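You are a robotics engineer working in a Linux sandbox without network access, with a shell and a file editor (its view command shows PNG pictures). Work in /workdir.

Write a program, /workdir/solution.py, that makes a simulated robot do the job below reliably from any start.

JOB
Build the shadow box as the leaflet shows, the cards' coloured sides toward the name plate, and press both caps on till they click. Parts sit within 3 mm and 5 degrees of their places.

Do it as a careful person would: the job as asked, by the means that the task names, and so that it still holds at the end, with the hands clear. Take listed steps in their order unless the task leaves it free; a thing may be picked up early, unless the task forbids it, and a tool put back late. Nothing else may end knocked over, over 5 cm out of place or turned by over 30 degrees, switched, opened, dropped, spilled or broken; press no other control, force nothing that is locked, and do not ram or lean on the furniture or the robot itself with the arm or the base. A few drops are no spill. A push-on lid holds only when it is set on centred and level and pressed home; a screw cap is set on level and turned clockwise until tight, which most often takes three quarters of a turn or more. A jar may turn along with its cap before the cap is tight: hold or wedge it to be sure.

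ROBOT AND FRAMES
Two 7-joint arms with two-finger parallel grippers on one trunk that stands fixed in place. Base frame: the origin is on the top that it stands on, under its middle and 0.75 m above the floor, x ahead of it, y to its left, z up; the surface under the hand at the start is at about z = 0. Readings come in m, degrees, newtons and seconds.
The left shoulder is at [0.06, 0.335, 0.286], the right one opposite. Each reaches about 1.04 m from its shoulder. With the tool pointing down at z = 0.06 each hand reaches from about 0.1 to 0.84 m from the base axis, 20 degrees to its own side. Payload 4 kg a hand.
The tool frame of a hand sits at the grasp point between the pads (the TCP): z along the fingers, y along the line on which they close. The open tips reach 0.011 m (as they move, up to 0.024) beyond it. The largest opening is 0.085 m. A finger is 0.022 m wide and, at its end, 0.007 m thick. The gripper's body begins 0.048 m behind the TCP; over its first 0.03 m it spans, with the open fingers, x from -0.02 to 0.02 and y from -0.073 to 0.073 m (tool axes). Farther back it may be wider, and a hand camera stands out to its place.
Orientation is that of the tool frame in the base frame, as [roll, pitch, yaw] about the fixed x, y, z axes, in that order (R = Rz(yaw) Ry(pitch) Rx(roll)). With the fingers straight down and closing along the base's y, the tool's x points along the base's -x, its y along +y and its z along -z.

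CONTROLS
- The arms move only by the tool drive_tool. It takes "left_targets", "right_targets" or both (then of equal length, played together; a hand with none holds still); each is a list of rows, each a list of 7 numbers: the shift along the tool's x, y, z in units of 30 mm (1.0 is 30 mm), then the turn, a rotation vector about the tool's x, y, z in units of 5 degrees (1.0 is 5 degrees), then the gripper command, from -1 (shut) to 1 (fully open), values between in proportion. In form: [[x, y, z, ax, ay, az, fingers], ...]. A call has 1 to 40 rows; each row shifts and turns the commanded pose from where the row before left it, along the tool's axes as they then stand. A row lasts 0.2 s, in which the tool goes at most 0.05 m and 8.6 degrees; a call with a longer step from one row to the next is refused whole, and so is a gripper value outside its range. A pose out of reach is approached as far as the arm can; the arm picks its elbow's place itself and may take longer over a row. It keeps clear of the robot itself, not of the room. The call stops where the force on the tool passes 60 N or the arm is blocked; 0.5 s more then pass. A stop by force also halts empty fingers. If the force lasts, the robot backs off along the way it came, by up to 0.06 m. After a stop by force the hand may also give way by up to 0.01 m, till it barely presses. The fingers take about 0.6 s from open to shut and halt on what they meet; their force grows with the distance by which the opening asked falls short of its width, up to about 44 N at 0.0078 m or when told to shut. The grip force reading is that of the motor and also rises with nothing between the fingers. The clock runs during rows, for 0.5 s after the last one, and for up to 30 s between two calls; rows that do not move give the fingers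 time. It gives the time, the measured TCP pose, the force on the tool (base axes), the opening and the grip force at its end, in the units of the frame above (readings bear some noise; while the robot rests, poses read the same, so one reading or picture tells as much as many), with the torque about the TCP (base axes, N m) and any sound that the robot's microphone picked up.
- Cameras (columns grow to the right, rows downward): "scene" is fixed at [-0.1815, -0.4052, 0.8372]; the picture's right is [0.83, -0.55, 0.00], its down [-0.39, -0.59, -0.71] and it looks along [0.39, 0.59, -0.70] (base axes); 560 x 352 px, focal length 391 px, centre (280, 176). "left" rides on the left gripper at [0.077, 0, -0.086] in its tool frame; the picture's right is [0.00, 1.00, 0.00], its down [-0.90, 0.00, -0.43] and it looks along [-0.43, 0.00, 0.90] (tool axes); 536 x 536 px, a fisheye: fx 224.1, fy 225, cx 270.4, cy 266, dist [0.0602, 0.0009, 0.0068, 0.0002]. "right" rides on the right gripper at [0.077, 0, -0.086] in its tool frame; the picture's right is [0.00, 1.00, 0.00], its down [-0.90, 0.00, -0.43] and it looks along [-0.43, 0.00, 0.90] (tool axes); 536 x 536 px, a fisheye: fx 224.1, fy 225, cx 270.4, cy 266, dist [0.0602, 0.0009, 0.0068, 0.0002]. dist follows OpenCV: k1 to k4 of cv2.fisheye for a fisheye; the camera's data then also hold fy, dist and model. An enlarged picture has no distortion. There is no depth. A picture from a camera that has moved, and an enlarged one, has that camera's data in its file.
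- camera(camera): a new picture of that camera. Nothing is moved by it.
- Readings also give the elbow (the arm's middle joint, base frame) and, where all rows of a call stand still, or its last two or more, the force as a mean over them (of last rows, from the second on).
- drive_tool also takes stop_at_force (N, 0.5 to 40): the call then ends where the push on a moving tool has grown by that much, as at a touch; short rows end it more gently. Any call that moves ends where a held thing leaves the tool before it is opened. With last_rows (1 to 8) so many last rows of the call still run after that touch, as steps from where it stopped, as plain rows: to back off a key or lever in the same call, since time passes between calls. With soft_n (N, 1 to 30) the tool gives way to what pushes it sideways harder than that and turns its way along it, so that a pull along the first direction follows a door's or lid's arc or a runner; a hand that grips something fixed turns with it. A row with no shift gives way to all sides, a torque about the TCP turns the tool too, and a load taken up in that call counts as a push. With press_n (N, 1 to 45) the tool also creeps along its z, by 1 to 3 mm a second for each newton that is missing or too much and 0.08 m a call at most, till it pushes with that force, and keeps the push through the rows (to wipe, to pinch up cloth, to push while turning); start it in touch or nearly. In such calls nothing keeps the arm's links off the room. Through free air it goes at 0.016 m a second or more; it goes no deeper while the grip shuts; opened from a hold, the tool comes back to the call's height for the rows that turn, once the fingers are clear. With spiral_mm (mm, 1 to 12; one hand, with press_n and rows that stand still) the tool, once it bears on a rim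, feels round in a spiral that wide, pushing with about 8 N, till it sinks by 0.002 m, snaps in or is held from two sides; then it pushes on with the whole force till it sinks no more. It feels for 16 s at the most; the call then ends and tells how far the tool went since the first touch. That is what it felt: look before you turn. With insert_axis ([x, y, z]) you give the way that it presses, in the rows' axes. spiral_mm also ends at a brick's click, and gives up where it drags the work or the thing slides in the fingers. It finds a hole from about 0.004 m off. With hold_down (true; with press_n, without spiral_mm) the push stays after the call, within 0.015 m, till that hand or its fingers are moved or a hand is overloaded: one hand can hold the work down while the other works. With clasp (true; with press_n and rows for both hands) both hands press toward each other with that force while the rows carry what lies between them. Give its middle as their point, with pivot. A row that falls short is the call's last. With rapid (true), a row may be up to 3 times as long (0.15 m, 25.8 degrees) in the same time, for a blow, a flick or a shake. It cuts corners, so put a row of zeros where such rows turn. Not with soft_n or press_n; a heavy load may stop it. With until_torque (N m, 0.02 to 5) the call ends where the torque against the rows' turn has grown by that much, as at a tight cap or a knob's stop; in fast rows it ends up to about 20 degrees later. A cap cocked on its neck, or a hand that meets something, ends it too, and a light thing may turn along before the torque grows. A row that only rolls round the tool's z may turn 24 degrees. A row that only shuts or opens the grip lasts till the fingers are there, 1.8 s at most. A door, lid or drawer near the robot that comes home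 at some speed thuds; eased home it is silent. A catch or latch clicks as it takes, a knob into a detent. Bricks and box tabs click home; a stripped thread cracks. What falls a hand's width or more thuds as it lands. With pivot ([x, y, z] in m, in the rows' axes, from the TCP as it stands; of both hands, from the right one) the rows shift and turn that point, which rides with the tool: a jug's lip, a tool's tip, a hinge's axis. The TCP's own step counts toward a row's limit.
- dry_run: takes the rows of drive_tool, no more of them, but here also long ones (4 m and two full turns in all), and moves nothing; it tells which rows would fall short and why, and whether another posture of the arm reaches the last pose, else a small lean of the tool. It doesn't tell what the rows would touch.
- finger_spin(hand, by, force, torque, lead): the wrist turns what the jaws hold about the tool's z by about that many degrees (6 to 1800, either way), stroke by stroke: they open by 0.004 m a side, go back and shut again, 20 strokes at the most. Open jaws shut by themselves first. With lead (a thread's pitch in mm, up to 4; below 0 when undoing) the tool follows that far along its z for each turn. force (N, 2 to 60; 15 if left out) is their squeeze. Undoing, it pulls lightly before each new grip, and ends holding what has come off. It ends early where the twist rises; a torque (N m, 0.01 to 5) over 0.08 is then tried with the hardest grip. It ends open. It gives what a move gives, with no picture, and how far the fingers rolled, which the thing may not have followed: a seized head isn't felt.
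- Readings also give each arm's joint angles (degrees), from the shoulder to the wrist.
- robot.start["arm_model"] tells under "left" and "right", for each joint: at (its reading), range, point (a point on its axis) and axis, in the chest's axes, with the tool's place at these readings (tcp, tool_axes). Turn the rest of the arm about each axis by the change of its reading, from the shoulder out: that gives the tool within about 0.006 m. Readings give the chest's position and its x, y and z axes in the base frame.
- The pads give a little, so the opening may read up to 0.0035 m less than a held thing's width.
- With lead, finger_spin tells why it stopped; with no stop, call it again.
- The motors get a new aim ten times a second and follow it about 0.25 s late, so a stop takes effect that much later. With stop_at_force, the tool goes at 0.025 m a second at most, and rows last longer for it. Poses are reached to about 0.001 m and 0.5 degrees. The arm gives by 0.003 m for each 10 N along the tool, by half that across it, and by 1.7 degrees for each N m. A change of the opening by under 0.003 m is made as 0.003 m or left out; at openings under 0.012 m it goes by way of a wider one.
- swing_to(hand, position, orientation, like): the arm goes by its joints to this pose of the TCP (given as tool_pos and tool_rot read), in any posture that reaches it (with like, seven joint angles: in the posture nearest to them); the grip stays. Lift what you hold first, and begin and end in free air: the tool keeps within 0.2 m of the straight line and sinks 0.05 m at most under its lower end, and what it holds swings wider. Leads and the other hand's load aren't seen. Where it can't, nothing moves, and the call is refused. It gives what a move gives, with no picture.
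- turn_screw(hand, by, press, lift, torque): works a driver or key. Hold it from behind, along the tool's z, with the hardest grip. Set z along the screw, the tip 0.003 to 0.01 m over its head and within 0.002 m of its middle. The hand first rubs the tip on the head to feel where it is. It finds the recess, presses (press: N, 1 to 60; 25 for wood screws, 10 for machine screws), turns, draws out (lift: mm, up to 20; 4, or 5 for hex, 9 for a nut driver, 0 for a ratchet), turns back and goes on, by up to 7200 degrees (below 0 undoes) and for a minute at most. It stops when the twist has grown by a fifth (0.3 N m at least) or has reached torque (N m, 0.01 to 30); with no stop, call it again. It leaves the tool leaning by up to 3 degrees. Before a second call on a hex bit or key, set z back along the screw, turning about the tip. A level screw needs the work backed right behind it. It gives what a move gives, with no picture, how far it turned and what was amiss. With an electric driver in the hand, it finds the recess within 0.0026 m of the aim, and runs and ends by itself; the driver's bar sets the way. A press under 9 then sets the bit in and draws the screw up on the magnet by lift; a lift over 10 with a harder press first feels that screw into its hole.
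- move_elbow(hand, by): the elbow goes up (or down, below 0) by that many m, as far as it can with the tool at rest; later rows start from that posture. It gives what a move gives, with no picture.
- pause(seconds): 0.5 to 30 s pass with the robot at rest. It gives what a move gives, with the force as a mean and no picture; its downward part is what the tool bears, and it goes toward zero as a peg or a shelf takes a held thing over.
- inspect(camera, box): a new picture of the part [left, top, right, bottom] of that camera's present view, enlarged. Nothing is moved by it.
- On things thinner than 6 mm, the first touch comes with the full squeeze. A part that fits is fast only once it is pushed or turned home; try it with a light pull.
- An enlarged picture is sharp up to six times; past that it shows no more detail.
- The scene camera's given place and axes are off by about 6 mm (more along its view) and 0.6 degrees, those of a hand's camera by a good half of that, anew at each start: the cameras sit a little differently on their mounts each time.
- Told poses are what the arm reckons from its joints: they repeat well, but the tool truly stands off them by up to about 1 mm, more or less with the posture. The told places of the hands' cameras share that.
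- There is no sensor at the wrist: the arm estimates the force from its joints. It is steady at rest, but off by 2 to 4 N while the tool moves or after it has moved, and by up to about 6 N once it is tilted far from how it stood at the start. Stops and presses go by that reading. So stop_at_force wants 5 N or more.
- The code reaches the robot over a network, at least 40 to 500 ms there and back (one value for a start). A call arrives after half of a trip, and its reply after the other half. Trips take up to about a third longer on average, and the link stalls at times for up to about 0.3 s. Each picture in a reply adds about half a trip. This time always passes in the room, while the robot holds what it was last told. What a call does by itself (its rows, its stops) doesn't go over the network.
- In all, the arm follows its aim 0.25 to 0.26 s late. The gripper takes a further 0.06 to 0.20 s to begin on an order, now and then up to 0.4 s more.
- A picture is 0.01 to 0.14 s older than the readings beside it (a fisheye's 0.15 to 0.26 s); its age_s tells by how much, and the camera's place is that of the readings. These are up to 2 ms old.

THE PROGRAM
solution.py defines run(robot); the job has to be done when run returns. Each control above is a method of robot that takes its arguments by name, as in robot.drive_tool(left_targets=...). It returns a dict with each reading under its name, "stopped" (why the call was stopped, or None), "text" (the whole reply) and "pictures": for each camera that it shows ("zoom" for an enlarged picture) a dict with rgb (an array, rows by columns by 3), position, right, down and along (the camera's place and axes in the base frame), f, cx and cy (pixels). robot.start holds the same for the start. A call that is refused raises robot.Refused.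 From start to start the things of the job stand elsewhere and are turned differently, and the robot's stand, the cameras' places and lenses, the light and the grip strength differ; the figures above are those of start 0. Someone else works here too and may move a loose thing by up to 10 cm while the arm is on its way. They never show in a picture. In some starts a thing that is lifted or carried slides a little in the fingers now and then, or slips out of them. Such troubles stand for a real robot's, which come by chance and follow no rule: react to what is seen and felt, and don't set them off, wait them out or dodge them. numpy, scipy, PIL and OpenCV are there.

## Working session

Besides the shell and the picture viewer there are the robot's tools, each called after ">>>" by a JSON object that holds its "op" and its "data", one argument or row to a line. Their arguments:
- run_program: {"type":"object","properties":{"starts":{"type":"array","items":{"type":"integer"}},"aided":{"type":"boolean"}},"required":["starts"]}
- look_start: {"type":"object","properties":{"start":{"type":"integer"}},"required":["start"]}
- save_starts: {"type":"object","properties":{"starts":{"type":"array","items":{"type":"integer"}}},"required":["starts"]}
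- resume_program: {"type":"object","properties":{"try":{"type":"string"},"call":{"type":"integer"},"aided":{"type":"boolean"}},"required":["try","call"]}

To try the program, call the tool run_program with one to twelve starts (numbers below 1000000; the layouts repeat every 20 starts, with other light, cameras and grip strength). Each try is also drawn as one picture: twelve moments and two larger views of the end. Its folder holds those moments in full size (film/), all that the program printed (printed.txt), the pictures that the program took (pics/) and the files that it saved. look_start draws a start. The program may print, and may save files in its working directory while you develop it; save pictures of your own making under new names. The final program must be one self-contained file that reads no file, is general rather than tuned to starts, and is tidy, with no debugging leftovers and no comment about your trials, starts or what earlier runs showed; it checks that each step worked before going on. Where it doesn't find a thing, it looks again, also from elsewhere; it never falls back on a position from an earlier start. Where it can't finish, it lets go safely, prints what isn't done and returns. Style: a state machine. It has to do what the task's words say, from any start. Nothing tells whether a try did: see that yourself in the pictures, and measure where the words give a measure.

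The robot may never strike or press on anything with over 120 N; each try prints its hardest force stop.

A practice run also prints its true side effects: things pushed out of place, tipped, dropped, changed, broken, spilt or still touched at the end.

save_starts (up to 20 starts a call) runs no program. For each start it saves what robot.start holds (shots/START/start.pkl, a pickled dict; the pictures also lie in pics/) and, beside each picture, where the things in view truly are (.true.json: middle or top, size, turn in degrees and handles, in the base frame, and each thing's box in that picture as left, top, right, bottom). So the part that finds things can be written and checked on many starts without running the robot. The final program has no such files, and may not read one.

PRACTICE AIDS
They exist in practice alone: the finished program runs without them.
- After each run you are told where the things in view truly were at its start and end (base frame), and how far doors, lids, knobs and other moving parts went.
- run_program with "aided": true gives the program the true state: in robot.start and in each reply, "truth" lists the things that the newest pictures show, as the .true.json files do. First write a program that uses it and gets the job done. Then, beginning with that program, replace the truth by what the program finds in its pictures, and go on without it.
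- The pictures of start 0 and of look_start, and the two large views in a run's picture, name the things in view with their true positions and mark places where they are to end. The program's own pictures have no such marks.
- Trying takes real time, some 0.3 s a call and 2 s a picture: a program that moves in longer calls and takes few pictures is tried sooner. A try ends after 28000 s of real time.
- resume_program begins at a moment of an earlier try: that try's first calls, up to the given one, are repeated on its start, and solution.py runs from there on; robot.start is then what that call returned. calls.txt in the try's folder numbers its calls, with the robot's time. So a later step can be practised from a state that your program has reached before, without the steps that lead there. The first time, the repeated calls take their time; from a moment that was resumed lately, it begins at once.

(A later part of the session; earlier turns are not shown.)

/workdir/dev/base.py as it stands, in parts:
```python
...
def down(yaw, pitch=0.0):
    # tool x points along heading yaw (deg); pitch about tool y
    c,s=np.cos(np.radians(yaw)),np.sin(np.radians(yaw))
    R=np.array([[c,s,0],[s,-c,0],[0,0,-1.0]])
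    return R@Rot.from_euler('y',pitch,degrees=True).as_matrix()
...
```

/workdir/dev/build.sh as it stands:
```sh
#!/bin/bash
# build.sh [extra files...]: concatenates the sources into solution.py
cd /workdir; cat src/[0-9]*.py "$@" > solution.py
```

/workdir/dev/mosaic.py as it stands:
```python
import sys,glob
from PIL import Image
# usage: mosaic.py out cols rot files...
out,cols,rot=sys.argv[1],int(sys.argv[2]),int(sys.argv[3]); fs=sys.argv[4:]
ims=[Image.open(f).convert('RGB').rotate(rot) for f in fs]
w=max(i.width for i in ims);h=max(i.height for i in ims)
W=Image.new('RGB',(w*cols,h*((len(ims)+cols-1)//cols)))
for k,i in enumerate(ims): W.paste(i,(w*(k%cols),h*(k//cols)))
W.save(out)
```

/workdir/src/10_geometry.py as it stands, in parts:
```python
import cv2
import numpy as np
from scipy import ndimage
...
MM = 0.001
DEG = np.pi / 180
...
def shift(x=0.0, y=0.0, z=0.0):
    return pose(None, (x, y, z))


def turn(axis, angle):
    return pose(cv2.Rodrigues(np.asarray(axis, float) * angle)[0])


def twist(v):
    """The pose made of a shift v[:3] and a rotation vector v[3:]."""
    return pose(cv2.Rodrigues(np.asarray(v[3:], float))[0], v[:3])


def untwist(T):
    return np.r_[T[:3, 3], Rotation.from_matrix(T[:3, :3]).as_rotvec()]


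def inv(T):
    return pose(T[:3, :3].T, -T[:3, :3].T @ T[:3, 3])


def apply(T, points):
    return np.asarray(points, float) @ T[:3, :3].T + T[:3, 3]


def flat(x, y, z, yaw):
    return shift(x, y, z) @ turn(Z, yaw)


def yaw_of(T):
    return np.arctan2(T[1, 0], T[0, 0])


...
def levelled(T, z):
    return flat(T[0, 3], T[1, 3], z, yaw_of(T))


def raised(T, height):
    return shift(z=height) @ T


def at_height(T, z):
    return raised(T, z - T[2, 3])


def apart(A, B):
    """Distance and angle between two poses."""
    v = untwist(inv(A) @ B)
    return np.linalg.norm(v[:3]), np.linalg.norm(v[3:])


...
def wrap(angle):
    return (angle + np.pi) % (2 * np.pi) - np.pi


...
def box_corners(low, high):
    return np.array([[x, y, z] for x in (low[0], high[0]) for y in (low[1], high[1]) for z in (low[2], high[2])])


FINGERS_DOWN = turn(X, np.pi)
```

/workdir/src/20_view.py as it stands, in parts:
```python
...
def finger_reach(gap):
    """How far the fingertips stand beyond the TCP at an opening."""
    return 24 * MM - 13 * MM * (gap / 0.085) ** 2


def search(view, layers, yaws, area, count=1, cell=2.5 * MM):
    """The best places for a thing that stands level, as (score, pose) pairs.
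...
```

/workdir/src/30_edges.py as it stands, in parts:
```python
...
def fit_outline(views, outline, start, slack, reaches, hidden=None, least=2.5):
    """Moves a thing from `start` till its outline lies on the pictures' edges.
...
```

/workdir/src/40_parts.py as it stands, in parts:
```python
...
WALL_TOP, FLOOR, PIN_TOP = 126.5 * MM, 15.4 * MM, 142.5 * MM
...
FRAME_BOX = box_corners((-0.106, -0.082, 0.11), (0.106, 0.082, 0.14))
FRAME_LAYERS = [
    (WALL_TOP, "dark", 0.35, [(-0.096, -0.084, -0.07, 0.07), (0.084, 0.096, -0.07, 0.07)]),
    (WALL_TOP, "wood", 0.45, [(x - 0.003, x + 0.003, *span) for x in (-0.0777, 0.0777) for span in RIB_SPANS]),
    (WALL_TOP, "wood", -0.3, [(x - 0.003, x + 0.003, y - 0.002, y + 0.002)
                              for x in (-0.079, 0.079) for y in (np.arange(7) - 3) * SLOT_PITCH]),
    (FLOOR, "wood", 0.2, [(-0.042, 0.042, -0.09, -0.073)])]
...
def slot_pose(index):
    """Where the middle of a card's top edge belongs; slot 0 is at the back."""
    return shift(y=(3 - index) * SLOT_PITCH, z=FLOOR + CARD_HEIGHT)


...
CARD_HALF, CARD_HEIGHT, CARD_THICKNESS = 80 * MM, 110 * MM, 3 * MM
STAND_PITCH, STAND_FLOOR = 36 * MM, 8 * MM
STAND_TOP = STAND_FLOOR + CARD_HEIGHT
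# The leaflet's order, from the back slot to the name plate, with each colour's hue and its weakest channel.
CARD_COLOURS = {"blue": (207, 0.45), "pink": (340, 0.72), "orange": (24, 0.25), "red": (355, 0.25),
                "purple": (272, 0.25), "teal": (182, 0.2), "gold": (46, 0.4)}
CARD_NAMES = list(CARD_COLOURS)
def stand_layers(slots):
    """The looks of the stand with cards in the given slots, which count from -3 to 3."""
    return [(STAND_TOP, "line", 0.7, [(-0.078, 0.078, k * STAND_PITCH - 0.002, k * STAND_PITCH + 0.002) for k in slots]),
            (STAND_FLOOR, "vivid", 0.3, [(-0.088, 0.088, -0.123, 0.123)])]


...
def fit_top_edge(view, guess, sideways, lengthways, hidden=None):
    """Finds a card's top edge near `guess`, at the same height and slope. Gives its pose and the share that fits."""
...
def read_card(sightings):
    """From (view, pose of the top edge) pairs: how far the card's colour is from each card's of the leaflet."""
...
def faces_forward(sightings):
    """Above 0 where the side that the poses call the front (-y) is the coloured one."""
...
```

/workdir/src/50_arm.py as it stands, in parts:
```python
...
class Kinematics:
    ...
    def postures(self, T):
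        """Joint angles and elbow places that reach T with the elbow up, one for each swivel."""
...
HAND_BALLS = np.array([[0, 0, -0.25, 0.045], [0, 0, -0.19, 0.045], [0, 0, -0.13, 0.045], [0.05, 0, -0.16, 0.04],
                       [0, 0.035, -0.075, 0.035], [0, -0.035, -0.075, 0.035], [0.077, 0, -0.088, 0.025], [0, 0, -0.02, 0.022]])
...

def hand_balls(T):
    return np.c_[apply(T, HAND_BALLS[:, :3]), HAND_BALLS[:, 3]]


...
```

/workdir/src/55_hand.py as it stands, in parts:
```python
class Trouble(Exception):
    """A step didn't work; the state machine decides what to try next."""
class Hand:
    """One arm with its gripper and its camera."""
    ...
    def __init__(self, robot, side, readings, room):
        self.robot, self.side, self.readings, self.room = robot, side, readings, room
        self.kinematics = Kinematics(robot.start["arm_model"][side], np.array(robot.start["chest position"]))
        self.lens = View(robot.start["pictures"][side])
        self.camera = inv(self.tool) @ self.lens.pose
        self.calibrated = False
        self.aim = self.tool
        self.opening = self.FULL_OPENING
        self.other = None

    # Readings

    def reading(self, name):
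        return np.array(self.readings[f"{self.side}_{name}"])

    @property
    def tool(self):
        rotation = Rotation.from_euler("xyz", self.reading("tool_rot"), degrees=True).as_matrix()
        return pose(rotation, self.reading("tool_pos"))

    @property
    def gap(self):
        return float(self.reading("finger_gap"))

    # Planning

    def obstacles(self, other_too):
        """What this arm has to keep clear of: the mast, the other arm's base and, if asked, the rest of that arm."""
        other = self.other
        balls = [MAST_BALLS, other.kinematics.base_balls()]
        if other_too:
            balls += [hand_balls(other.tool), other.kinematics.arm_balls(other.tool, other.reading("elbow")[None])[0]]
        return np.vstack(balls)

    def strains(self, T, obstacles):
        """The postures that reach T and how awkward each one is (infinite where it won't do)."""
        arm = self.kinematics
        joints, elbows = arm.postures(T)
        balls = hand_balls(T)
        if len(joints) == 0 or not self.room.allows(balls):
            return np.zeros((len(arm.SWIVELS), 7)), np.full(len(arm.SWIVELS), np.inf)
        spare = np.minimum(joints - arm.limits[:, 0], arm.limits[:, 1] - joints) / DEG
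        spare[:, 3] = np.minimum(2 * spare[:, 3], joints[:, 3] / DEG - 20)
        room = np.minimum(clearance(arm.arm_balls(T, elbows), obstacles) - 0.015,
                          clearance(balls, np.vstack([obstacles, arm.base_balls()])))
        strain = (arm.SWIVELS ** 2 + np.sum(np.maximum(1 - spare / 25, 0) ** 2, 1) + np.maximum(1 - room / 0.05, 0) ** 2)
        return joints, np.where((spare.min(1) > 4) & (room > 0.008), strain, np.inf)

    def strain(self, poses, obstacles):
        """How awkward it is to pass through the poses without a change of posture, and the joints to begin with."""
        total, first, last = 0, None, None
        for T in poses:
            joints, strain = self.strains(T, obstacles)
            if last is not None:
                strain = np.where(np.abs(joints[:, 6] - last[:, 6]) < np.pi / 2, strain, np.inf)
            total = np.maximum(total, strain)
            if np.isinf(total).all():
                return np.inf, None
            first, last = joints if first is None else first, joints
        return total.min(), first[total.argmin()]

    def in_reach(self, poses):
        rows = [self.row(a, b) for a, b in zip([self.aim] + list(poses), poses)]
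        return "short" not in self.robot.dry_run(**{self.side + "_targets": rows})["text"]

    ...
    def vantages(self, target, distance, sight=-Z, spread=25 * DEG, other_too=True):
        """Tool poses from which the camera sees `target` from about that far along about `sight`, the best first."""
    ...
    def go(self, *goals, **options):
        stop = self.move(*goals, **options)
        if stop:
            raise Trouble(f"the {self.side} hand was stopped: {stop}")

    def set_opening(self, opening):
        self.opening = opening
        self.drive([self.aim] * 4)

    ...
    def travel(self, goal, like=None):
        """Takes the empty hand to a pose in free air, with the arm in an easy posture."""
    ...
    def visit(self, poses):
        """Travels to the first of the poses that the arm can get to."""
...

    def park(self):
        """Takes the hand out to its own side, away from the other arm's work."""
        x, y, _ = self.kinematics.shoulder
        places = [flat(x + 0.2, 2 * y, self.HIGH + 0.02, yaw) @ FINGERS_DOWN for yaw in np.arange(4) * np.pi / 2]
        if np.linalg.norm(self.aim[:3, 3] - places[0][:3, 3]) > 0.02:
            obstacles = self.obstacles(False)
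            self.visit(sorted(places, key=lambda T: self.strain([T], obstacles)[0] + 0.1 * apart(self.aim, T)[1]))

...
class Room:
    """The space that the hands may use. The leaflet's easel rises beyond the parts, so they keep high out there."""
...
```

View /workdir/start0/pics/000_scene.png

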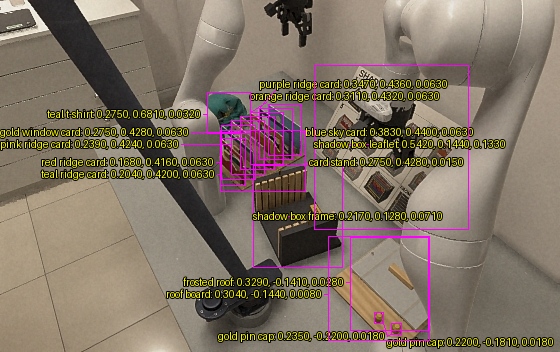

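```bash
cd /workdir && ls runs/009_start1 runs/009_start1/pics | grep -v json; cat runs/009_start1/calls.txt | cut -c1-200; python3 dev/mosaic.py /tmp/m.png 3 0 $(ls runs/009_start1/pics/*zoom.png | head -9)
```

```text
runs/009_start1:
calls.txt
film
film.png
pics
printed.txt
solution.py
views.pkl

runs/009_start1/pics:
000_left.png
000_right.png
000_scene.png
006_right.png
007_right.png
008_zoom.png
013_zoom.png
014_zoom.png
015_zoom.png
018_zoom.png
020_zoom.png
021_zoom.png
027_zoom.png
030_zoom.png
1 14.4 s swing_to
2 15.8 s drive_tool
3 20.1 s swing_to
4 20.3 s camera
5 20.6 s camera
6 20.9 s inspect
7 24.4 s swing_to
8 24.7 s dry_run
9 26.4 s drive_tool
10 26.6 s inspect
11 27.0 s inspect
12 27.3 s inspect
13 27.7 s dry_run
14 31.2 s drive_tool
15 31.5 s inspect
16 31.8 s inspect
17 32.2 s inspect
18 33.8 s drive_tool
19 37.5 s swing_to
20 52.3 s swing_to
21 52.6 s inspect
22 52.9 s dry_run
23 55.1 s drive_tool
24 55.3 s inspect
```

View /tmp/m.png

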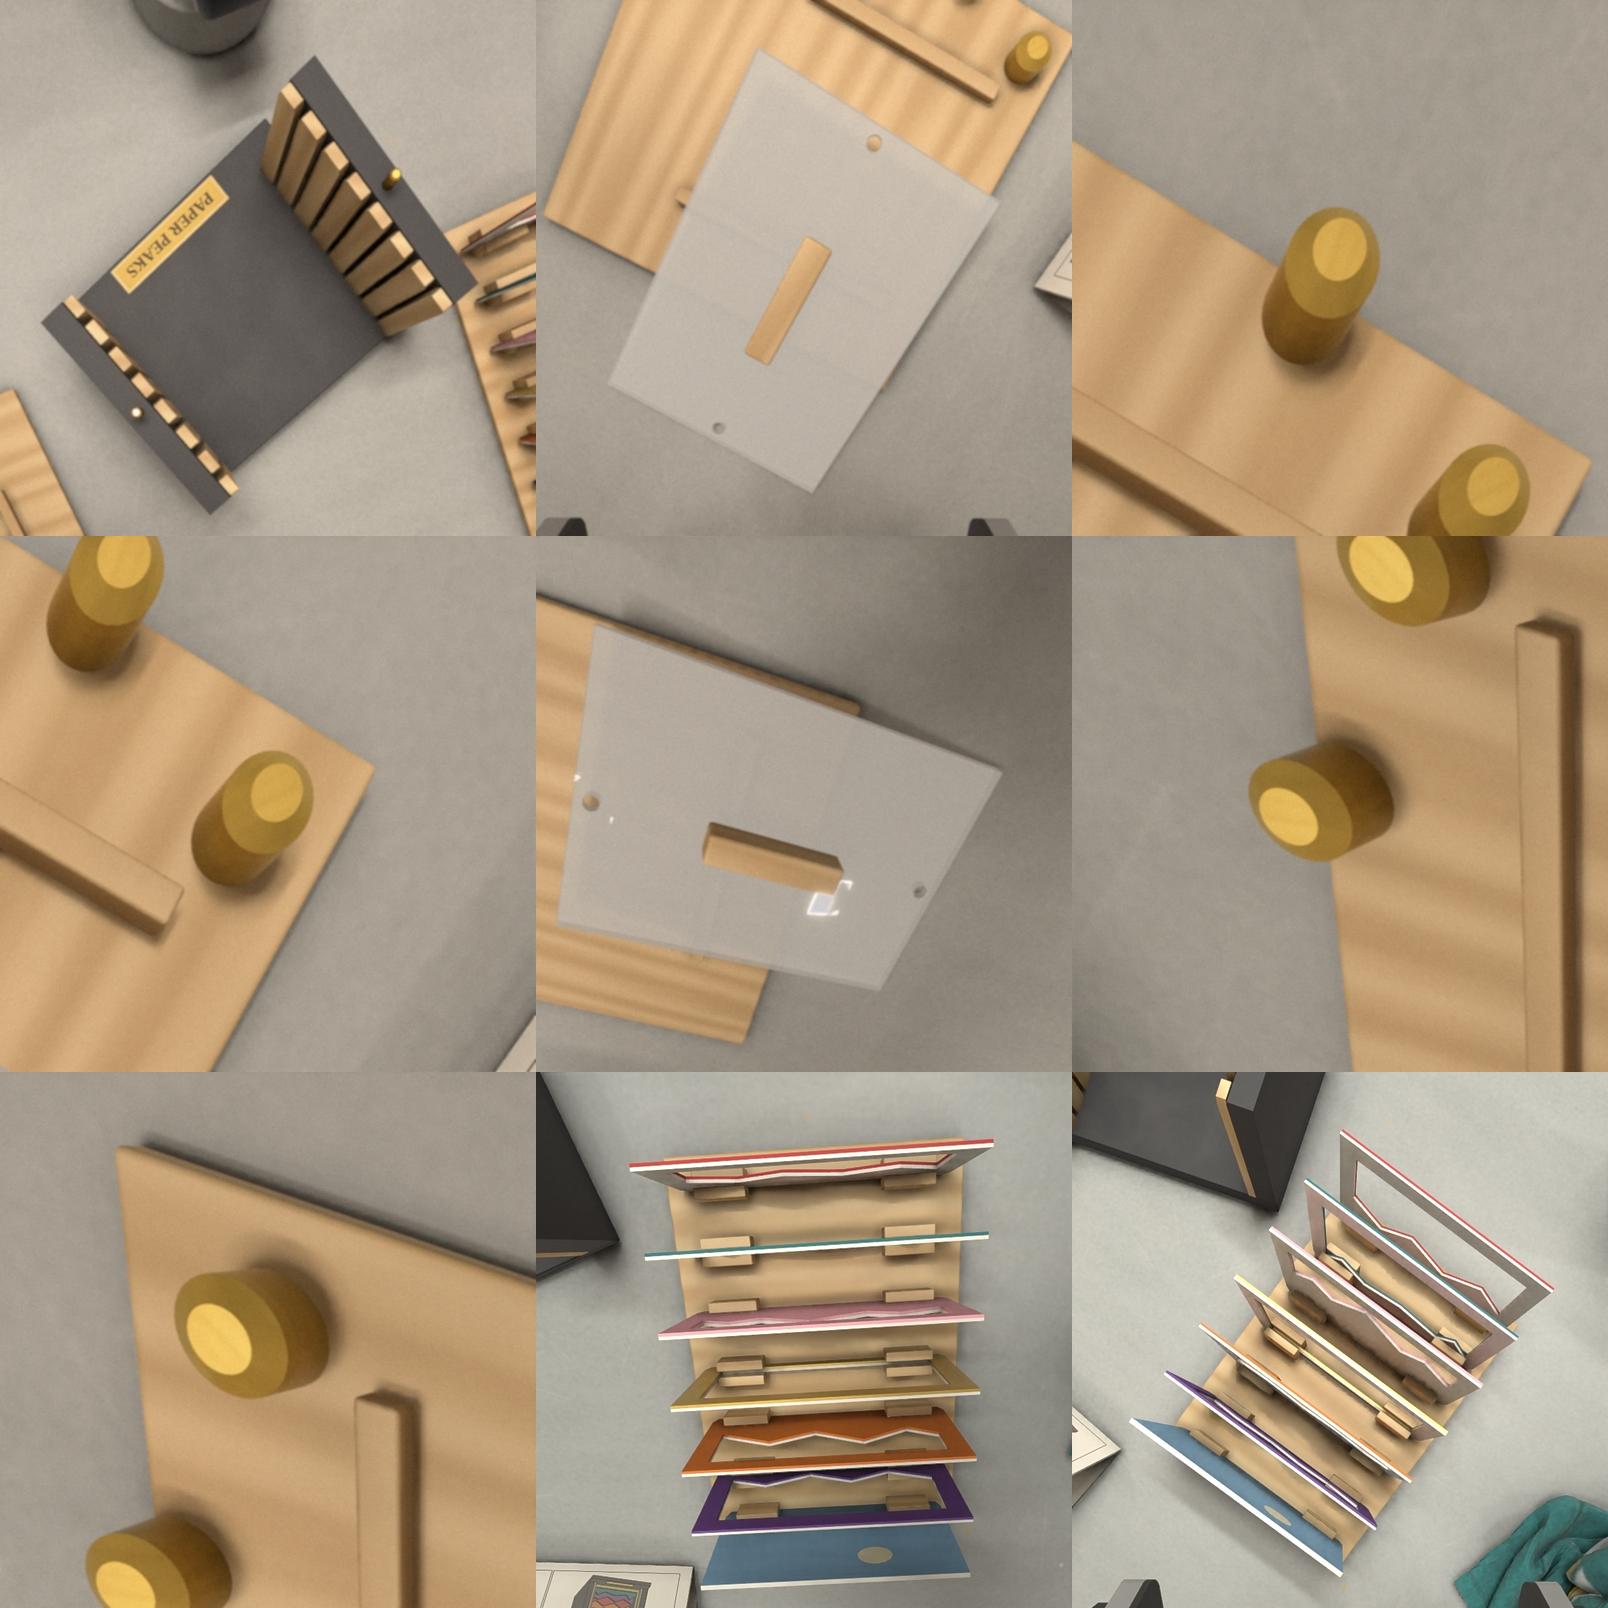

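```bash
cd /workdir && python3 - <<'EOF'
import re
p='src/55_hand.py'; s=open(p).read()
s=s.replace('''    def strains(self, T, obstacles):
        """The postures that reach T and how awkward each one is (infinite where it won't do)."""
        arm = self.kinematics
        joints, elbows = arm.postures(T)
        balls = hand_balls(T)
''','''    def strains(self, T, obstacles, load):
        """The postures that reach T and how awkward each one is (infinite where it won't do)."""
        arm = self.kinematics
        joints, elbows = arm.postures(T)
        balls = hand_balls(T, load)
''')
s=s.replace('''    def strain(self, poses, obstacles):''','''    def strain(self, poses, obstacles, load=()):''')
s=s.replace('self.strains(T, obstacles)','self.strains(T, obstacles, load)')
s=s.replace('''    def set_opening(self, opening):''','''    def settle(self, goal, points):
        """Goes to a pose and corrects it till the points (in the tool's axes) read as being in their places."""
        for _ in range(4):
            self.go(goal @ inv(self.tool) @ self.aim, speed=0.08)
            if np.abs(apply(goal, points) - apply(self.tool, points))[:, :2].max() < 0.5 * MM:
                break

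    def set_opening(self, opening):''')
open(p,'w').write(s)
p='src/50_arm.py'; s=open(p).read()
s=s.replace('''def hand_balls(T):
    return np.c_[apply(T, HAND_BALLS[:, :3]), HAND_BALLS[:, 3]]''','''def hand_balls(T, load=()):
    """Balls that cover the hand and the points (in the tool's axes) of what it carries."""
    balls = np.vstack([HAND_BALLS] + [[*point, 0.005] for point in load])
    return np.c_[apply(T, balls[:, :3]), balls[:, 3]]''')
open(p,'w').write(s)
EOF
cat > src/60_job.py <<'EOF'


# ------------------------------------------------------------------ the job

TABLE = (0.05, 0.6, -0.6, 0.65)
CARRY_HEIGHT = 0.162


def tips_at(point, heading=0.0, lean=0.0, opening=0.0):
    """The tool's pose that puts the fingertips at a point. The camera stands out toward `heading`; `lean` tips it down."""
    return shift(*point) @ turn(Z, heading) @ turn(Y, lean) @ FINGERS_DOWN @ shift(z=-finger_reach(opening))


class Plan:
    """Which hand takes a thing, how it holds it (the tool's pose in the thing's axes) and how it carries it."""

    def __init__(self, hand, grip, spin, detour):
        self.hand, self.grip, self.spin, self.detour = hand, grip, spin, detour
        self.joints = None

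    def way(self, start, goal):
        """The tool's poses that carry the thing from one pose to another, turning it the planned way round."""
        spin = self.spin + wrap(yaw_of(goal) - yaw_of(start) - self.spin)
        start, goal = start @ self.grip, goal @ self.grip
        rest = untwist(inv(turn(Z, spin) @ start) @ goal)[3:]
        count = int(max(3, abs(spin) / (25 * DEG), apart(start, goal)[0] / 0.07))
        poses = []
        for share in np.linspace(0, 1, count + 1)[1:]:
            T = turn(Z, share * spin) @ start @ turn(rest, share)
            T[:3, 3] = (1 - share) * start[:3, 3] + share * goal[:3, 3] + self.detour * np.sin(np.pi * share)
            poses.append(T)
        return poses

    def route(self, source, target, height):
        """All of the tool's poses from the grasp to the release, with the thing's origin carried at that height."""
        start, goal = at_height(source, height), at_height(target, height)
        return [source @ self.grip, start @ self.grip] + self.way(start, goal) + [target @ self.grip]


def make_plans(hands, grips, source, targets, height, corners):
    """The ways to bring a thing from `source` to one of the targets, the easiest first. Grips are (cost, pose) pairs."""
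    found = []
    for hand in hands:
        obstacles = hand.obstacles(False)
        for cost, grip in grips:
            load = apply(inv(grip), corners)
            if np.isinf(hand.strain([source @ grip], obstacles)[0]):
                continue
            for target in targets:
                if np.isinf(hand.strain([target @ grip], obstacles)[0]):
                    continue
                spin = wrap(yaw_of(target) - yaw_of(source))
                for spin, detour in itertools.product((spin, spin - np.copysign(2 * np.pi, spin)), (0, 0.08)):
                    plan = Plan(hand, grip, spin, detour * X)
                    strain, plan.joints = hand.strain(plan.route(source, target, height), obstacles, load)
                    if np.isfinite(strain):
                        found.append((strain + cost + 0.03 * abs(spin) + detour + 0.15 * hand.parked, len(found), plan))
    return [plan for _, _, plan in sorted(found)]


class Job:
    """The state machine. Each state is a method that gives the next state, or raises Trouble."""

    def __init__(self, robot):
        readings, self.room = dict(robot.start), Room()
        self.hands = left, right = [Hand(robot, side, readings, self.room) for side in ("left", "right")]
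        left.other, right.other = right, left
        self.frame = None
        self.cards = {}
        self.inserted = 0
        self.plan = None
        self.held = None

    # The frame

    def use(self, hand):
        """Clears the way for a hand, and makes sure that the place of its camera is known."""
        hand.other.park()
        if not hand.calibrated:
            self.calibrate(hand)

    def measure_frame(self, hand, guess, reaches):
        """The frame's pose with all six freedoms, as the hand's camera sees it, and the share that fits."""
        view = hand.look(apply(guess, FRAME_BOX))
        return fit_outline([view], frame_outline, guess, [10 * MM] * 3 + [0.7 * DEG] * 2 + [4 * DEG], np.array(reaches) * MM)

    def find_frame(self):
        left, right = self.hands
        for hand, spot in ((right, (0.27, 0.0)), (left, (0.3, 0.15)), (right, (0.3, -0.2)), (left, (0.3, 0.35))):
            hand.other.park()
            hand.visit(hand.vantages(np.array([*spot, 0.0]), 0.5))
            for _, guess in search(hand.look(), FRAME_LAYERS, np.arange(0, 360, 4) * DEG, TABLE, count=3):
                self.frame = lock_frame(hand.look(apply(guess, 1.15 * FRAME_BOX - 0.15 * PIN_TOP * Z)), guess)
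                if self.frame is not None:
                    self.calibrate(hand)
                    return self.survey_cards
        raise Trouble("the frame is nowhere to be seen")

    def calibrate(self, hand):
        """Looks at the frame from several sides, and finds from that how the camera sits on the hand."""
        tools, sightings = [], []
        for sight in ((0, 0, -1), (0.3, 0, -1), (-0.15, 0.3, -1), (-0.15, -0.3, -1)):
            places = hand.vantages(self.frame[:3, 3] + WALL_TOP * Z, 0.27, np.array(sight), 15 * DEG)
            places.sort(key=lambda T: sum(apart(T, tool)[1] < 65 * DEG for tool in tools))
            if not places:
                continue
            hand.visit(places)
            seen, share = self.measure_frame(hand, self.frame, (6, 4, 2.5, 1.5, 0.8, 0.5))
            if share > 0.55:
                tools.append(hand.tool)
                sightings.append(inv(hand.tool @ hand.camera) @ seen)
                hand.camera, self.frame = solve_mount(hand.told_camera, self.frame, tools, sightings)
        if len(tools) < 3:
            raise Trouble(f"the {hand.side} camera doesn't see the frame well")
        hand.calibrated = True

    # The cards

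    def survey_cards(self):
        """Finds the stand, and on it the cards that are left: their places, their colours and the way they face."""
        hand = self.hands[0]
        self.use(hand)
        hand.visit(hand.vantages(np.array([0.32, 0.3, 0.0]), 0.5))
        layers = stand_layers(range(-3, 4))
        stand = search(hand.look(), layers, np.arange(0, 180, 2) * DEG, TABLE)[0][1]
        sightings = [[] for _ in range(7)]
        for lean in (0.22, -0.22):
            hand.visit(hand.vantages(stand[:3, 3] + STAND_TOP * Z, 0.3, lean * stand[:3, 1] - Z, 12 * DEG))
            view = hand.look(apply(stand, STAND_BOX))
            x, y = stand[:2, 3]
            stand = search(view, layers, yaw_of(stand) + np.arange(-8, 9) * DEG, (x - 0.2, x + 0.2, y - 0.2, y + 0.2), cell=2 * MM)[0][1]
            for slot in range(7):
                T, share = fit_top_edge(view, stand @ shift(y=(slot - 3) * STAND_PITCH, z=STAND_TOP), 8 * MM, 8 * MM)
                if share > 0.3:
                    sightings[slot].append((view, T))
        sightings = [s for s in sightings if s]
        costs = np.array([read_card(s) for s in sightings])[:, self.inserted:]
        self.cards = {}
        for row, column in zip(*linear_sum_assignment(costs)):
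            T = sightings[row][-1][1]
            self.cards[CARD_NAMES[self.inserted + column]] = T if faces_forward(sightings[row]) > 0 else T @ turn(Z, np.pi)
        self.room.parts_end = max(stand[0, 3] + 0.15, self.frame[0, 3] + 0.1)
        return self.reach_card

    def reach_card(self):
        """Brings a hand over the next card, in a posture from which it can carry the card all the way."""
        card, slot = self.cards[CARD_NAMES[self.inserted]], self.frame @ slot_pose(self.inserted)
        grips = [(0.3 * lean ** 2 + 3 * abs(offset - 0.03), tips_at((end * offset, 0, -14 * MM), (1 - end) * np.pi / 2, lean))
                 for end in (-1, 1) for offset, lean in ((0.03, 0), (0.045, 0), (0.03, 15 * DEG), (0.045, 15 * DEG), (0.045, 28 * DEG))]
        height = CARRY_HEIGHT + CARD_HEIGHT
        for plan in make_plans(self.hands, grips, card, [slot], height, CARD_CORNERS)[:6]:
            hand = plan.hand
            self.use(hand)
            hand.opening = 22 * MM
            hand.travel(raised(card, 0.04) @ plan.grip, plan.joints)
            if hand.in_reach(plan.route(card, slot, height)):
                self.plan = plan
                return self.pick_card
        raise Trouble("no hand can carry the card to its slot")

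    def pick_card(self):
        name, plan, hand = CARD_NAMES[self.inserted], self.plan, self.plan.hand
        hand.set_opening(22 * MM)
        card = self.cards[name]
        view = hand.look(apply(card, box_corners((-0.09, -0.02, 0), (0.09, 0.02, 0))))
        card, share = fit_top_edge(view, card, 8 * MM, 8 * MM)
        if share < 0.4:
            raise Trouble(f"the {name} card isn't where it was")
        self.cards[name] = card
        hand.settle(raised(card, 0.02) @ plan.grip, [(0, 0, 0.024)])
        hand.go(raised(hand.aim, -0.02), stop_at_force=10)
        self.held = inv(hand.tool) @ card
        hand.set_opening(0)
        hand.go(raised(hand.aim, 0.03), speed=0.06, rest=0)
        hand.go(raised(hand.aim, CARRY_HEIGHT - STAND_FLOOR - 0.03), rest=0)
        return self.carry_card

    def carry_card(self):
        plan, hand = self.plan, self.plan.hand
        slot = self.frame @ slot_pose(self.inserted)
        hand.go(*plan.way(hand.aim @ inv(plan.grip), at_height(slot, CARRY_HEIGHT + CARD_HEIGHT)))
        return self.insert_card

    def insert_card(self):
        hand = self.plan.hand
        view = hand.look(np.vstack([apply(self.frame, FRAME_BOX), apply(hand.tool @ self.held, CARD_CORNERS)[:0]]))
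        frame, share = fit_outline([view], frame_outline, self.frame, [3 * MM, 3 * MM, 0, 0, 0, 2 * DEG], np.array([3, 1.5, 0.8, 0.5]) * MM)
        note('frame', share, untwist(inv(self.frame) @ frame) * S6, 'held', untwist(self.held) * S6)
        self.frame = frame
        hand.look(apply(hand.tool, [(0.06, 0, 0), (0.03, 0, 0.12)]))
        slot = self.frame @ slot_pose(self.inserted)
        depth = WALL_TOP - FLOOR
        hand.settle(raised(slot, depth + 4 * MM) @ inv(self.held), apply(self.held, CARD_CORNERS[::2]))
        hand.go(raised(hand.aim, -depth - 3 * MM), stop_at_force=10)
        note('force', hand.reading('contact_force'), untwist(inv(slot) @ hand.tool @ self.held) * S6)
        hand.set_opening(12 * MM)
        hand.go(raised(hand.aim, 0.06))
        hand.look(apply(self.frame, FRAME_BOX))
        self.inserted += 1
        return self.reach_card if self.inserted < 7 else None
EOF
cat >> src/40_parts.py <<'EOF'


def lock_frame(view, guess):
    """The frame's pose, from a rough guess that may be a rib or a half turn off; None where no frame fits."""
    x, y = guess[:2, 3]
    yaws = yaw_of(guess) + np.r_[np.arange(-12, 13, 2), np.arange(168, 193, 2)] * DEG
    fits = [fit_outline([view], frame_outline, T, [5 * MM] * 3 + [0.5 * DEG] * 2 + [3 * DEG], np.array([4, 2.5, 1.5, 1]) * MM)
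            for _, T in search(view, FRAME_LAYERS, yaws, (x - 0.16, x + 0.16, y - 0.16, y + 0.16), count=3, cell=2 * MM)]
    T, share = max(fits, key=lambda fit: fit[1])
    return levelled(T, 0) if share > 0.55 else None


def solve_mount(told, frame, tools, sightings):
    """The camera's pose on the tool and the frame's pose that agree best with the frame's poses as the camera saw them."""
    top = shift(z=WALL_TOP)

    def unpack(v):
        return told @ twist(v[:6]), frame @ flat(v[6], v[7], 0, v[8])

    def misses(v):
        camera, placed = unpack(v)
        seen = [untwist(inv(placed @ top) @ tool @ camera @ sighting @ top) / np.repeat([0.5 * MM, 0.1 * DEG], 3)
                for tool, sighting in zip(tools, sightings)]
        return np.concatenate(seen + [v[:6] / np.repeat([4 * MM, 0.4 * DEG], 3)])

    return unpack(least_squares(misses, np.zeros(9), x_scale=MM).x)
EOF
python3 - <<'EOF'
p='/workdir/src/40_parts.py'; s=open(p).read()
s=s.replace('''STAND_TOP = STAND_FLOOR + CARD_HEIGHT
''','''STAND_TOP = STAND_FLOOR + CARD_HEIGHT
STAND_BOX = box_corners((-0.1, -0.135, STAND_TOP), (0.1, 0.135, STAND_TOP))
CARD_CORNERS = np.array([(x, 0, z) for x in (-CARD_HALF, CARD_HALF) for z in (-CARD_HEIGHT, 0)])
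''')
open(p,'w').write(s)
p='/workdir/src/10_geometry.py'; s=open(p).read()
s=s.replace('import cv2\n','import itertools\n\nimport cv2\n')
open(p,'w').write(s)
p='/workdir/src/55_hand.py'; s=open(p).read()
s=s.replace('''        self.camera = inv(self.tool) @ self.lens.pose
''','''        self.camera = self.told_camera = inv(self.tool) @ self.lens.pose
''')
s=s.replace('''    def park(self):
        """Takes the hand out to its own side, away from the other arm's work."""
        x, y, _ = self.kinematics.shoulder
        places = [flat(x + 0.2, 2 * y, self.HIGH + 0.02, yaw) @ FINGERS_DOWN for yaw in np.arange(4) * np.pi / 2]
        if np.linalg.norm(self.aim[:3, 3] - places[0][:3, 3]) > 0.02:
''','''    @property
    def parking_place(self):
        x, y, _ = self.kinematics.shoulder
        return np.array([x + 0.2, 2 * y, self.HIGH + 0.02])

    @property
    def parked(self):
        return np.linalg.norm(self.aim[:3, 3] - self.parking_place) < 0.02

    def park(self):
        """Takes the hand out to its own side, away from the other arm's work."""
        if not self.parked:
            places = [flat(*self.parking_place, yaw) @ FINGERS_DOWN for yaw in np.arange(4) * np.pi / 2]
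''')
open(p,'w').write(s)
EOF
cat > dev/debug.py <<'EOF'


# ---- development only
import pickle, time, traceback
S6=np.array([1e3,1e3,1e3,57.3,57.3,57.3])
np.set_printoptions(suppress=True,linewidth=170,precision=2)
VIEWS=[]; TAG=['']; LOG=open('log.txt','w'); JOB=[None]
def note(*a): print(*a,file=LOG,flush=True)
def thing(r,name): return [t for t in r['truth'] if t['name']==name]
_look=Hand.look
def look(self,points=None):
    v=_look(self,points); j=JOB[0]
    VIEWS.append(dict(side=self.side,pose=v.pose,tool=v.tool,gap=v.gap,tag=TAG[0],f=v.focal[0],clock=self.readings['clock'],
        job={k:x for k,x in vars(j).items() if k not in('hands','room','plan','robot') and not callable(x)} if j else None, grip=j.plan.grip if j and j.plan else None))
    VIEWS[-1]=pickle.loads(pickle.dumps(VIEWS[-1]))
    note('   view',len(VIEWS)-1,self.side); pickle.dump(VIEWS,open('views.pkl','wb')); return v
Hand.look=look
def spy(name,show):
    f=globals()[name]
    def g(*a,**k):
        r=f(*a,**k); note('   ',name,*show(r,*a,**k)); return r
    globals()[name]=g
spy('fit_outline',lambda r,views,outline,start,*a,**k:(getattr(outline,'__name__',''),untwist(inv(start)@r[0])*S6,round(r[1],2)))
spy('search',lambda r,*a,**k:[(round(float(s),2),T[:2,3]*1e3,round(yaw_of(T)/DEG)) for s,T in r])
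spy('solve_mount',lambda r,told,frame,tools,sights:(untwist(inv(told)@r[0])*S6,r[1][:2,3]*1e3,round(yaw_of(r[1])/DEG,2),[untwist(inv(r[1]@shift(z=WALL_TOP))@t@r[0]@s@shift(z=WALL_TOP))*S6 for t,s in zip(tools,sights)] if len(tools)==4 else ''))
spy('make_plans',lambda r,*a:(len(r),[(p.hand.side,untwist(p.grip@FINGERS_DOWN)*S6,round(p.spin/DEG),p.detour[0]) for p in r[:1]]))
_drive=Hand.drive
def drive(self,poses,**o):
    r=_drive(self,poses,**o)
    if r or o or self.readings.get('sound'): note('    drive',self.side,o,r,'F',self.reading('contact_force'),'gap',self.gap,'err',untwist(inv(poses[-1])@self.tool)*S6,self.readings.get('sound'))
    return r
Hand.drive=drive
EOF
cat > dev/exp3.py <<'EOF'
def run(robot):
    job=Job(robot); JOB[0]=job
    state=job.find_frame
    while state:
        TAG[0]=state.__name__; note(TAG[0],job.hands[0].readings['clock'],[h.reading('joint angles') for h in job.hands if not h.parked])
        try: state=state()
        except Trouble as t:
            print('trouble',t); note(traceback.format_exc()); break
EOF
dev/build.sh dev/debug.py dev/exp3.py && python3 -c "import solution"
```

```text
(no output)
```

>>> {"op": "run_program", "data": {
  "starts": [0,1,2]
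}}

```text
start 0: the program ran to its end; ended at 67 s after 35 calls; force stops 0; side effects: none; picture: runs/010_start0/film.png
truly, at the start (base frame, m): shadow box frame middle [0.217, 0.128, 0.071], turned 79.0 degrees; blue sky card middle [0.383, 0.44, 0.063], turned -84.0 degrees; pink ridge card middle [0.239, 0.424, 0.063], turned -84.0 degrees; orange ridge card middle [0.311, 0.432, 0.063], turned -84.0 degrees; red ridge card middle [0.168, 0.416, 0.063], turned -84.0 degrees; purple ridge card middle [0.347, 0.436, 0.063], turned -84.0 degrees; teal ridge card middle [0.204, 0.42, 0.063], turned -84.0 degrees; gold window card middle [0.275, 0.428, 0.063], turned -84.0 degrees; frosted roof middle [0.329, -0.141, 0.028], turned -85.0 degrees; gold pin cap middle [0.235, -0.22, 0.018], turned -64.0 degrees; gold pin cap middle [0.22, -0.181, 0.018], turned -85.0 degrees; shadow box leaflet middle [0.542, 0.144, 0.133], turned -89.0 degrees; roof board middle [0.304, -0.144, 0.008], turned -85.0 degrees; teal t-shirt middle [0.275, 0.681, 0.032], its own corners (two of the hem, then the upper outer ends) [[0.354, 0.685, 0.001], [0.282, 0.677, 0.001], [0.225, 0.779, 0.001], [0.329, 0.604, 0.001]], the middle of its top edge [0.191, 0.704, 0.005], 20% lying open; card stand middle [0.275, 0.428, 0.015], turned -84.0 degrees
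truly, at the end (base frame, m): shadow box frame middle [0.217, 0.128, 0.071], turned 79.0 degrees; blue sky card middle [0.383, 0.44, 0.063], turned -84.0 degrees; pink ridge card middle [0.239, 0.424, 0.063], turned -84.0 degrees; orange ridge card middle [0.311, 0.432, 0.063], turned -84.0 degrees; red ridge card middle [0.168, 0.416, 0.063], turned -84.0 degrees; purple ridge card middle [0.347, 0.436, 0.063], turned -84.0 degrees; teal ridge card middle [0.204, 0.42, 0.063], turned -84.0 degrees; gold window card middle [0.275, 0.428, 0.063], turned -84.0 degrees; frosted roof middle [0.329, -0.141, 0.028], turned -85.0 degrees; gold pin cap middle [0.235, -0.22, 0.018], turned -64.0 degrees; gold pin cap middle [0.22, -0.181, 0.018], turned -85.0 degrees; card stand middle [0.275, 0.428, 0.015], turned -84.0 degrees; shadow box leaflet middle [0.542, 0.144, 0.133], turned -89.0 degrees
trouble the left camera doesn't see the frame well

start 1: the program ran to its end; ended at 84 s after 34 calls; force stops 0; side effects: none; picture: runs/010_start1/film.png
truly, at the start (base frame, m): shadow box frame middle [0.216, -0.051, 0.071], turned -68.0 degrees; blue sky card middle [0.438, 0.208, 0.063], turned -86.0 degrees; pink ridge card middle [0.295, 0.198, 0.063], turned -86.0 degrees; orange ridge card middle [0.367, 0.203, 0.063], turned -86.0 degrees; red ridge card middle [0.223, 0.193, 0.063], turned -86.0 degrees; purple ridge card middle [0.402, 0.206, 0.063], turned -86.0 degrees; teal ridge card middle [0.259, 0.196, 0.063], turned -86.0 degrees; gold window card middle [0.331, 0.201, 0.063], turned -86.0 degrees; frosted roof middle [0.364, -0.404, 0.025], turned 91.0 degrees; gold pin cap middle [0.36, -0.219, 0.018], turned 12.0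 degrees; gold pin cap middle [0.408, -0.236, 0.018], turned 146.0 degrees; shadow box leaflet middle [0.583, -0.115, 0.133], turned -91.0 degrees; roof board middle [0.323, -0.322, 0.008], turned -86.0 degrees; card stand middle [0.331, 0.201, 0.015], turned -86.0 degrees
truly, at the end (base frame, m): shadow box frame middle [0.216, -0.051, 0.071], turned -68.0 degrees; blue sky card middle [0.438, 0.208, 0.063], turned -86.0 degrees; pink ridge card middle [0.295, 0.198, 0.063], turned -86.0 degrees; orange ridge card middle [0.367, 0.203, 0.063], turned -86.0 degrees; red ridge card middle [0.223, 0.193, 0.063], turned -86.0 degrees; purple ridge card middle [0.402, 0.206, 0.063], turned -86.0 degrees; teal ridge card middle [0.259, 0.196, 0.063], turned -86.0 degrees; gold window card middle [0.331, 0.201, 0.063], turned -86.0 degrees; frosted roof middle [0.364, -0.404, 0.025], turned 91.0 degrees; gold pin cap middle [0.36, -0.219, 0.018], turned 12.0 degrees; gold pin cap middle [0.408, -0.236, 0.018], turned 146.0 degrees; card stand middle [0.331, 0.201, 0.015], turned -86.0 degrees; shadow box leaflet middle [0.583, -0.115, 0.133], turned -91.0 degrees
trouble the left camera doesn't see the frame well

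start 2: the program ran to its end; ended at 138 s after 85 calls; force stops 0; side effects: shadow window is still touched; shadow red is still touched; picture: runs/010_start2/film.png
truly, at the start (base frame, m): shadow box frame middle [0.217, 0.053, 0.071], turned -104.0 degrees; blue sky card middle [0.381, 0.331, 0.063], turned -80.0 degrees; pink ridge card middle [0.239, 0.306, 0.063], turned -80.0 degrees; orange ridge card middle [0.31, 0.318, 0.063], turned -80.0 degrees; red ridge card middle [0.168, 0.294, 0.063], turned -80.0 degrees; purple ridge card middle [0.346, 0.324, 0.063], turned -80.0 degrees; teal ridge card middle [0.204, 0.3, 0.063], turned -80.0 degrees; gold window card middle [0.275, 0.312, 0.063], turned -80.0 degrees; frosted roof middle [0.311, -0.267, 0.028], turned 69.0 degrees; gold pin cap middle [0.221, -0.117, 0.018], turned -156.0 degrees; gold pin cap middle [0.201, -0.159, 0.018], turned -165.0 degrees; shadow box leaflet middle [0.548, 0.082, 0.133], turned -90.0 degrees; teal t-shirt middle [0.275, 0.581, 0.032], its own corners (two of the hem, then the upper outer ends) [[0.354, 0.585, 0.001], [0.282, 0.577, 0.001], [0.226, 0.679, 0.001], [0.33, 0.504, 0.001]], the middle of its top edge [0.191, 0.604, 0.005], 20% lying open; card stand middle [0.275, 0.312, 0.015], turned -80.0 degrees
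truly, at the end (base frame, m): shadow box frame middle [0.218, 0.053, 0.071], turned -104.0 degrees; blue sky card middle [0.381, 0.33, 0.063], turned -80.0 degrees; pink ridge card middle [0.239, 0.306, 0.063], turned -80.0 degrees; orange ridge card middle [0.31, 0.318, 0.063], turned -80.0 degrees; red ridge card middle [0.28, 0.017, 0.096], turned 174.0 degrees; purple ridge card middle [0.346, 0.324, 0.063], turned -80.0 degrees; teal ridge card middle [0.204, 0.3, 0.063], turned -80.0 degrees; gold window card middle [0.266, 0.042, 0.097], turned -104.0 degrees; frosted roof middle [0.311, -0.267, 0.028], turned 69.0 degrees; gold pin cap middle [0.221, -0.117, 0.018], turned -156.0 degrees; gold pin cap middle [0.201, -0.159, 0.018], turned -165.0 degrees; roof board middle [0.27, -0.223, 0.008], turned -107.0 degrees; shadow box leaflet middle [0.548, 0.082, 0.133], turned -90.0 degrees; card stand middle [0.275, 0.312, 0.015], turned -80.0 degrees
trouble the left hand was stopped: stopped in row 3 (left hand): the force on the tool changed by as much as was asked; the commanded pose now lies on the row's line, as far along as the tool got
```

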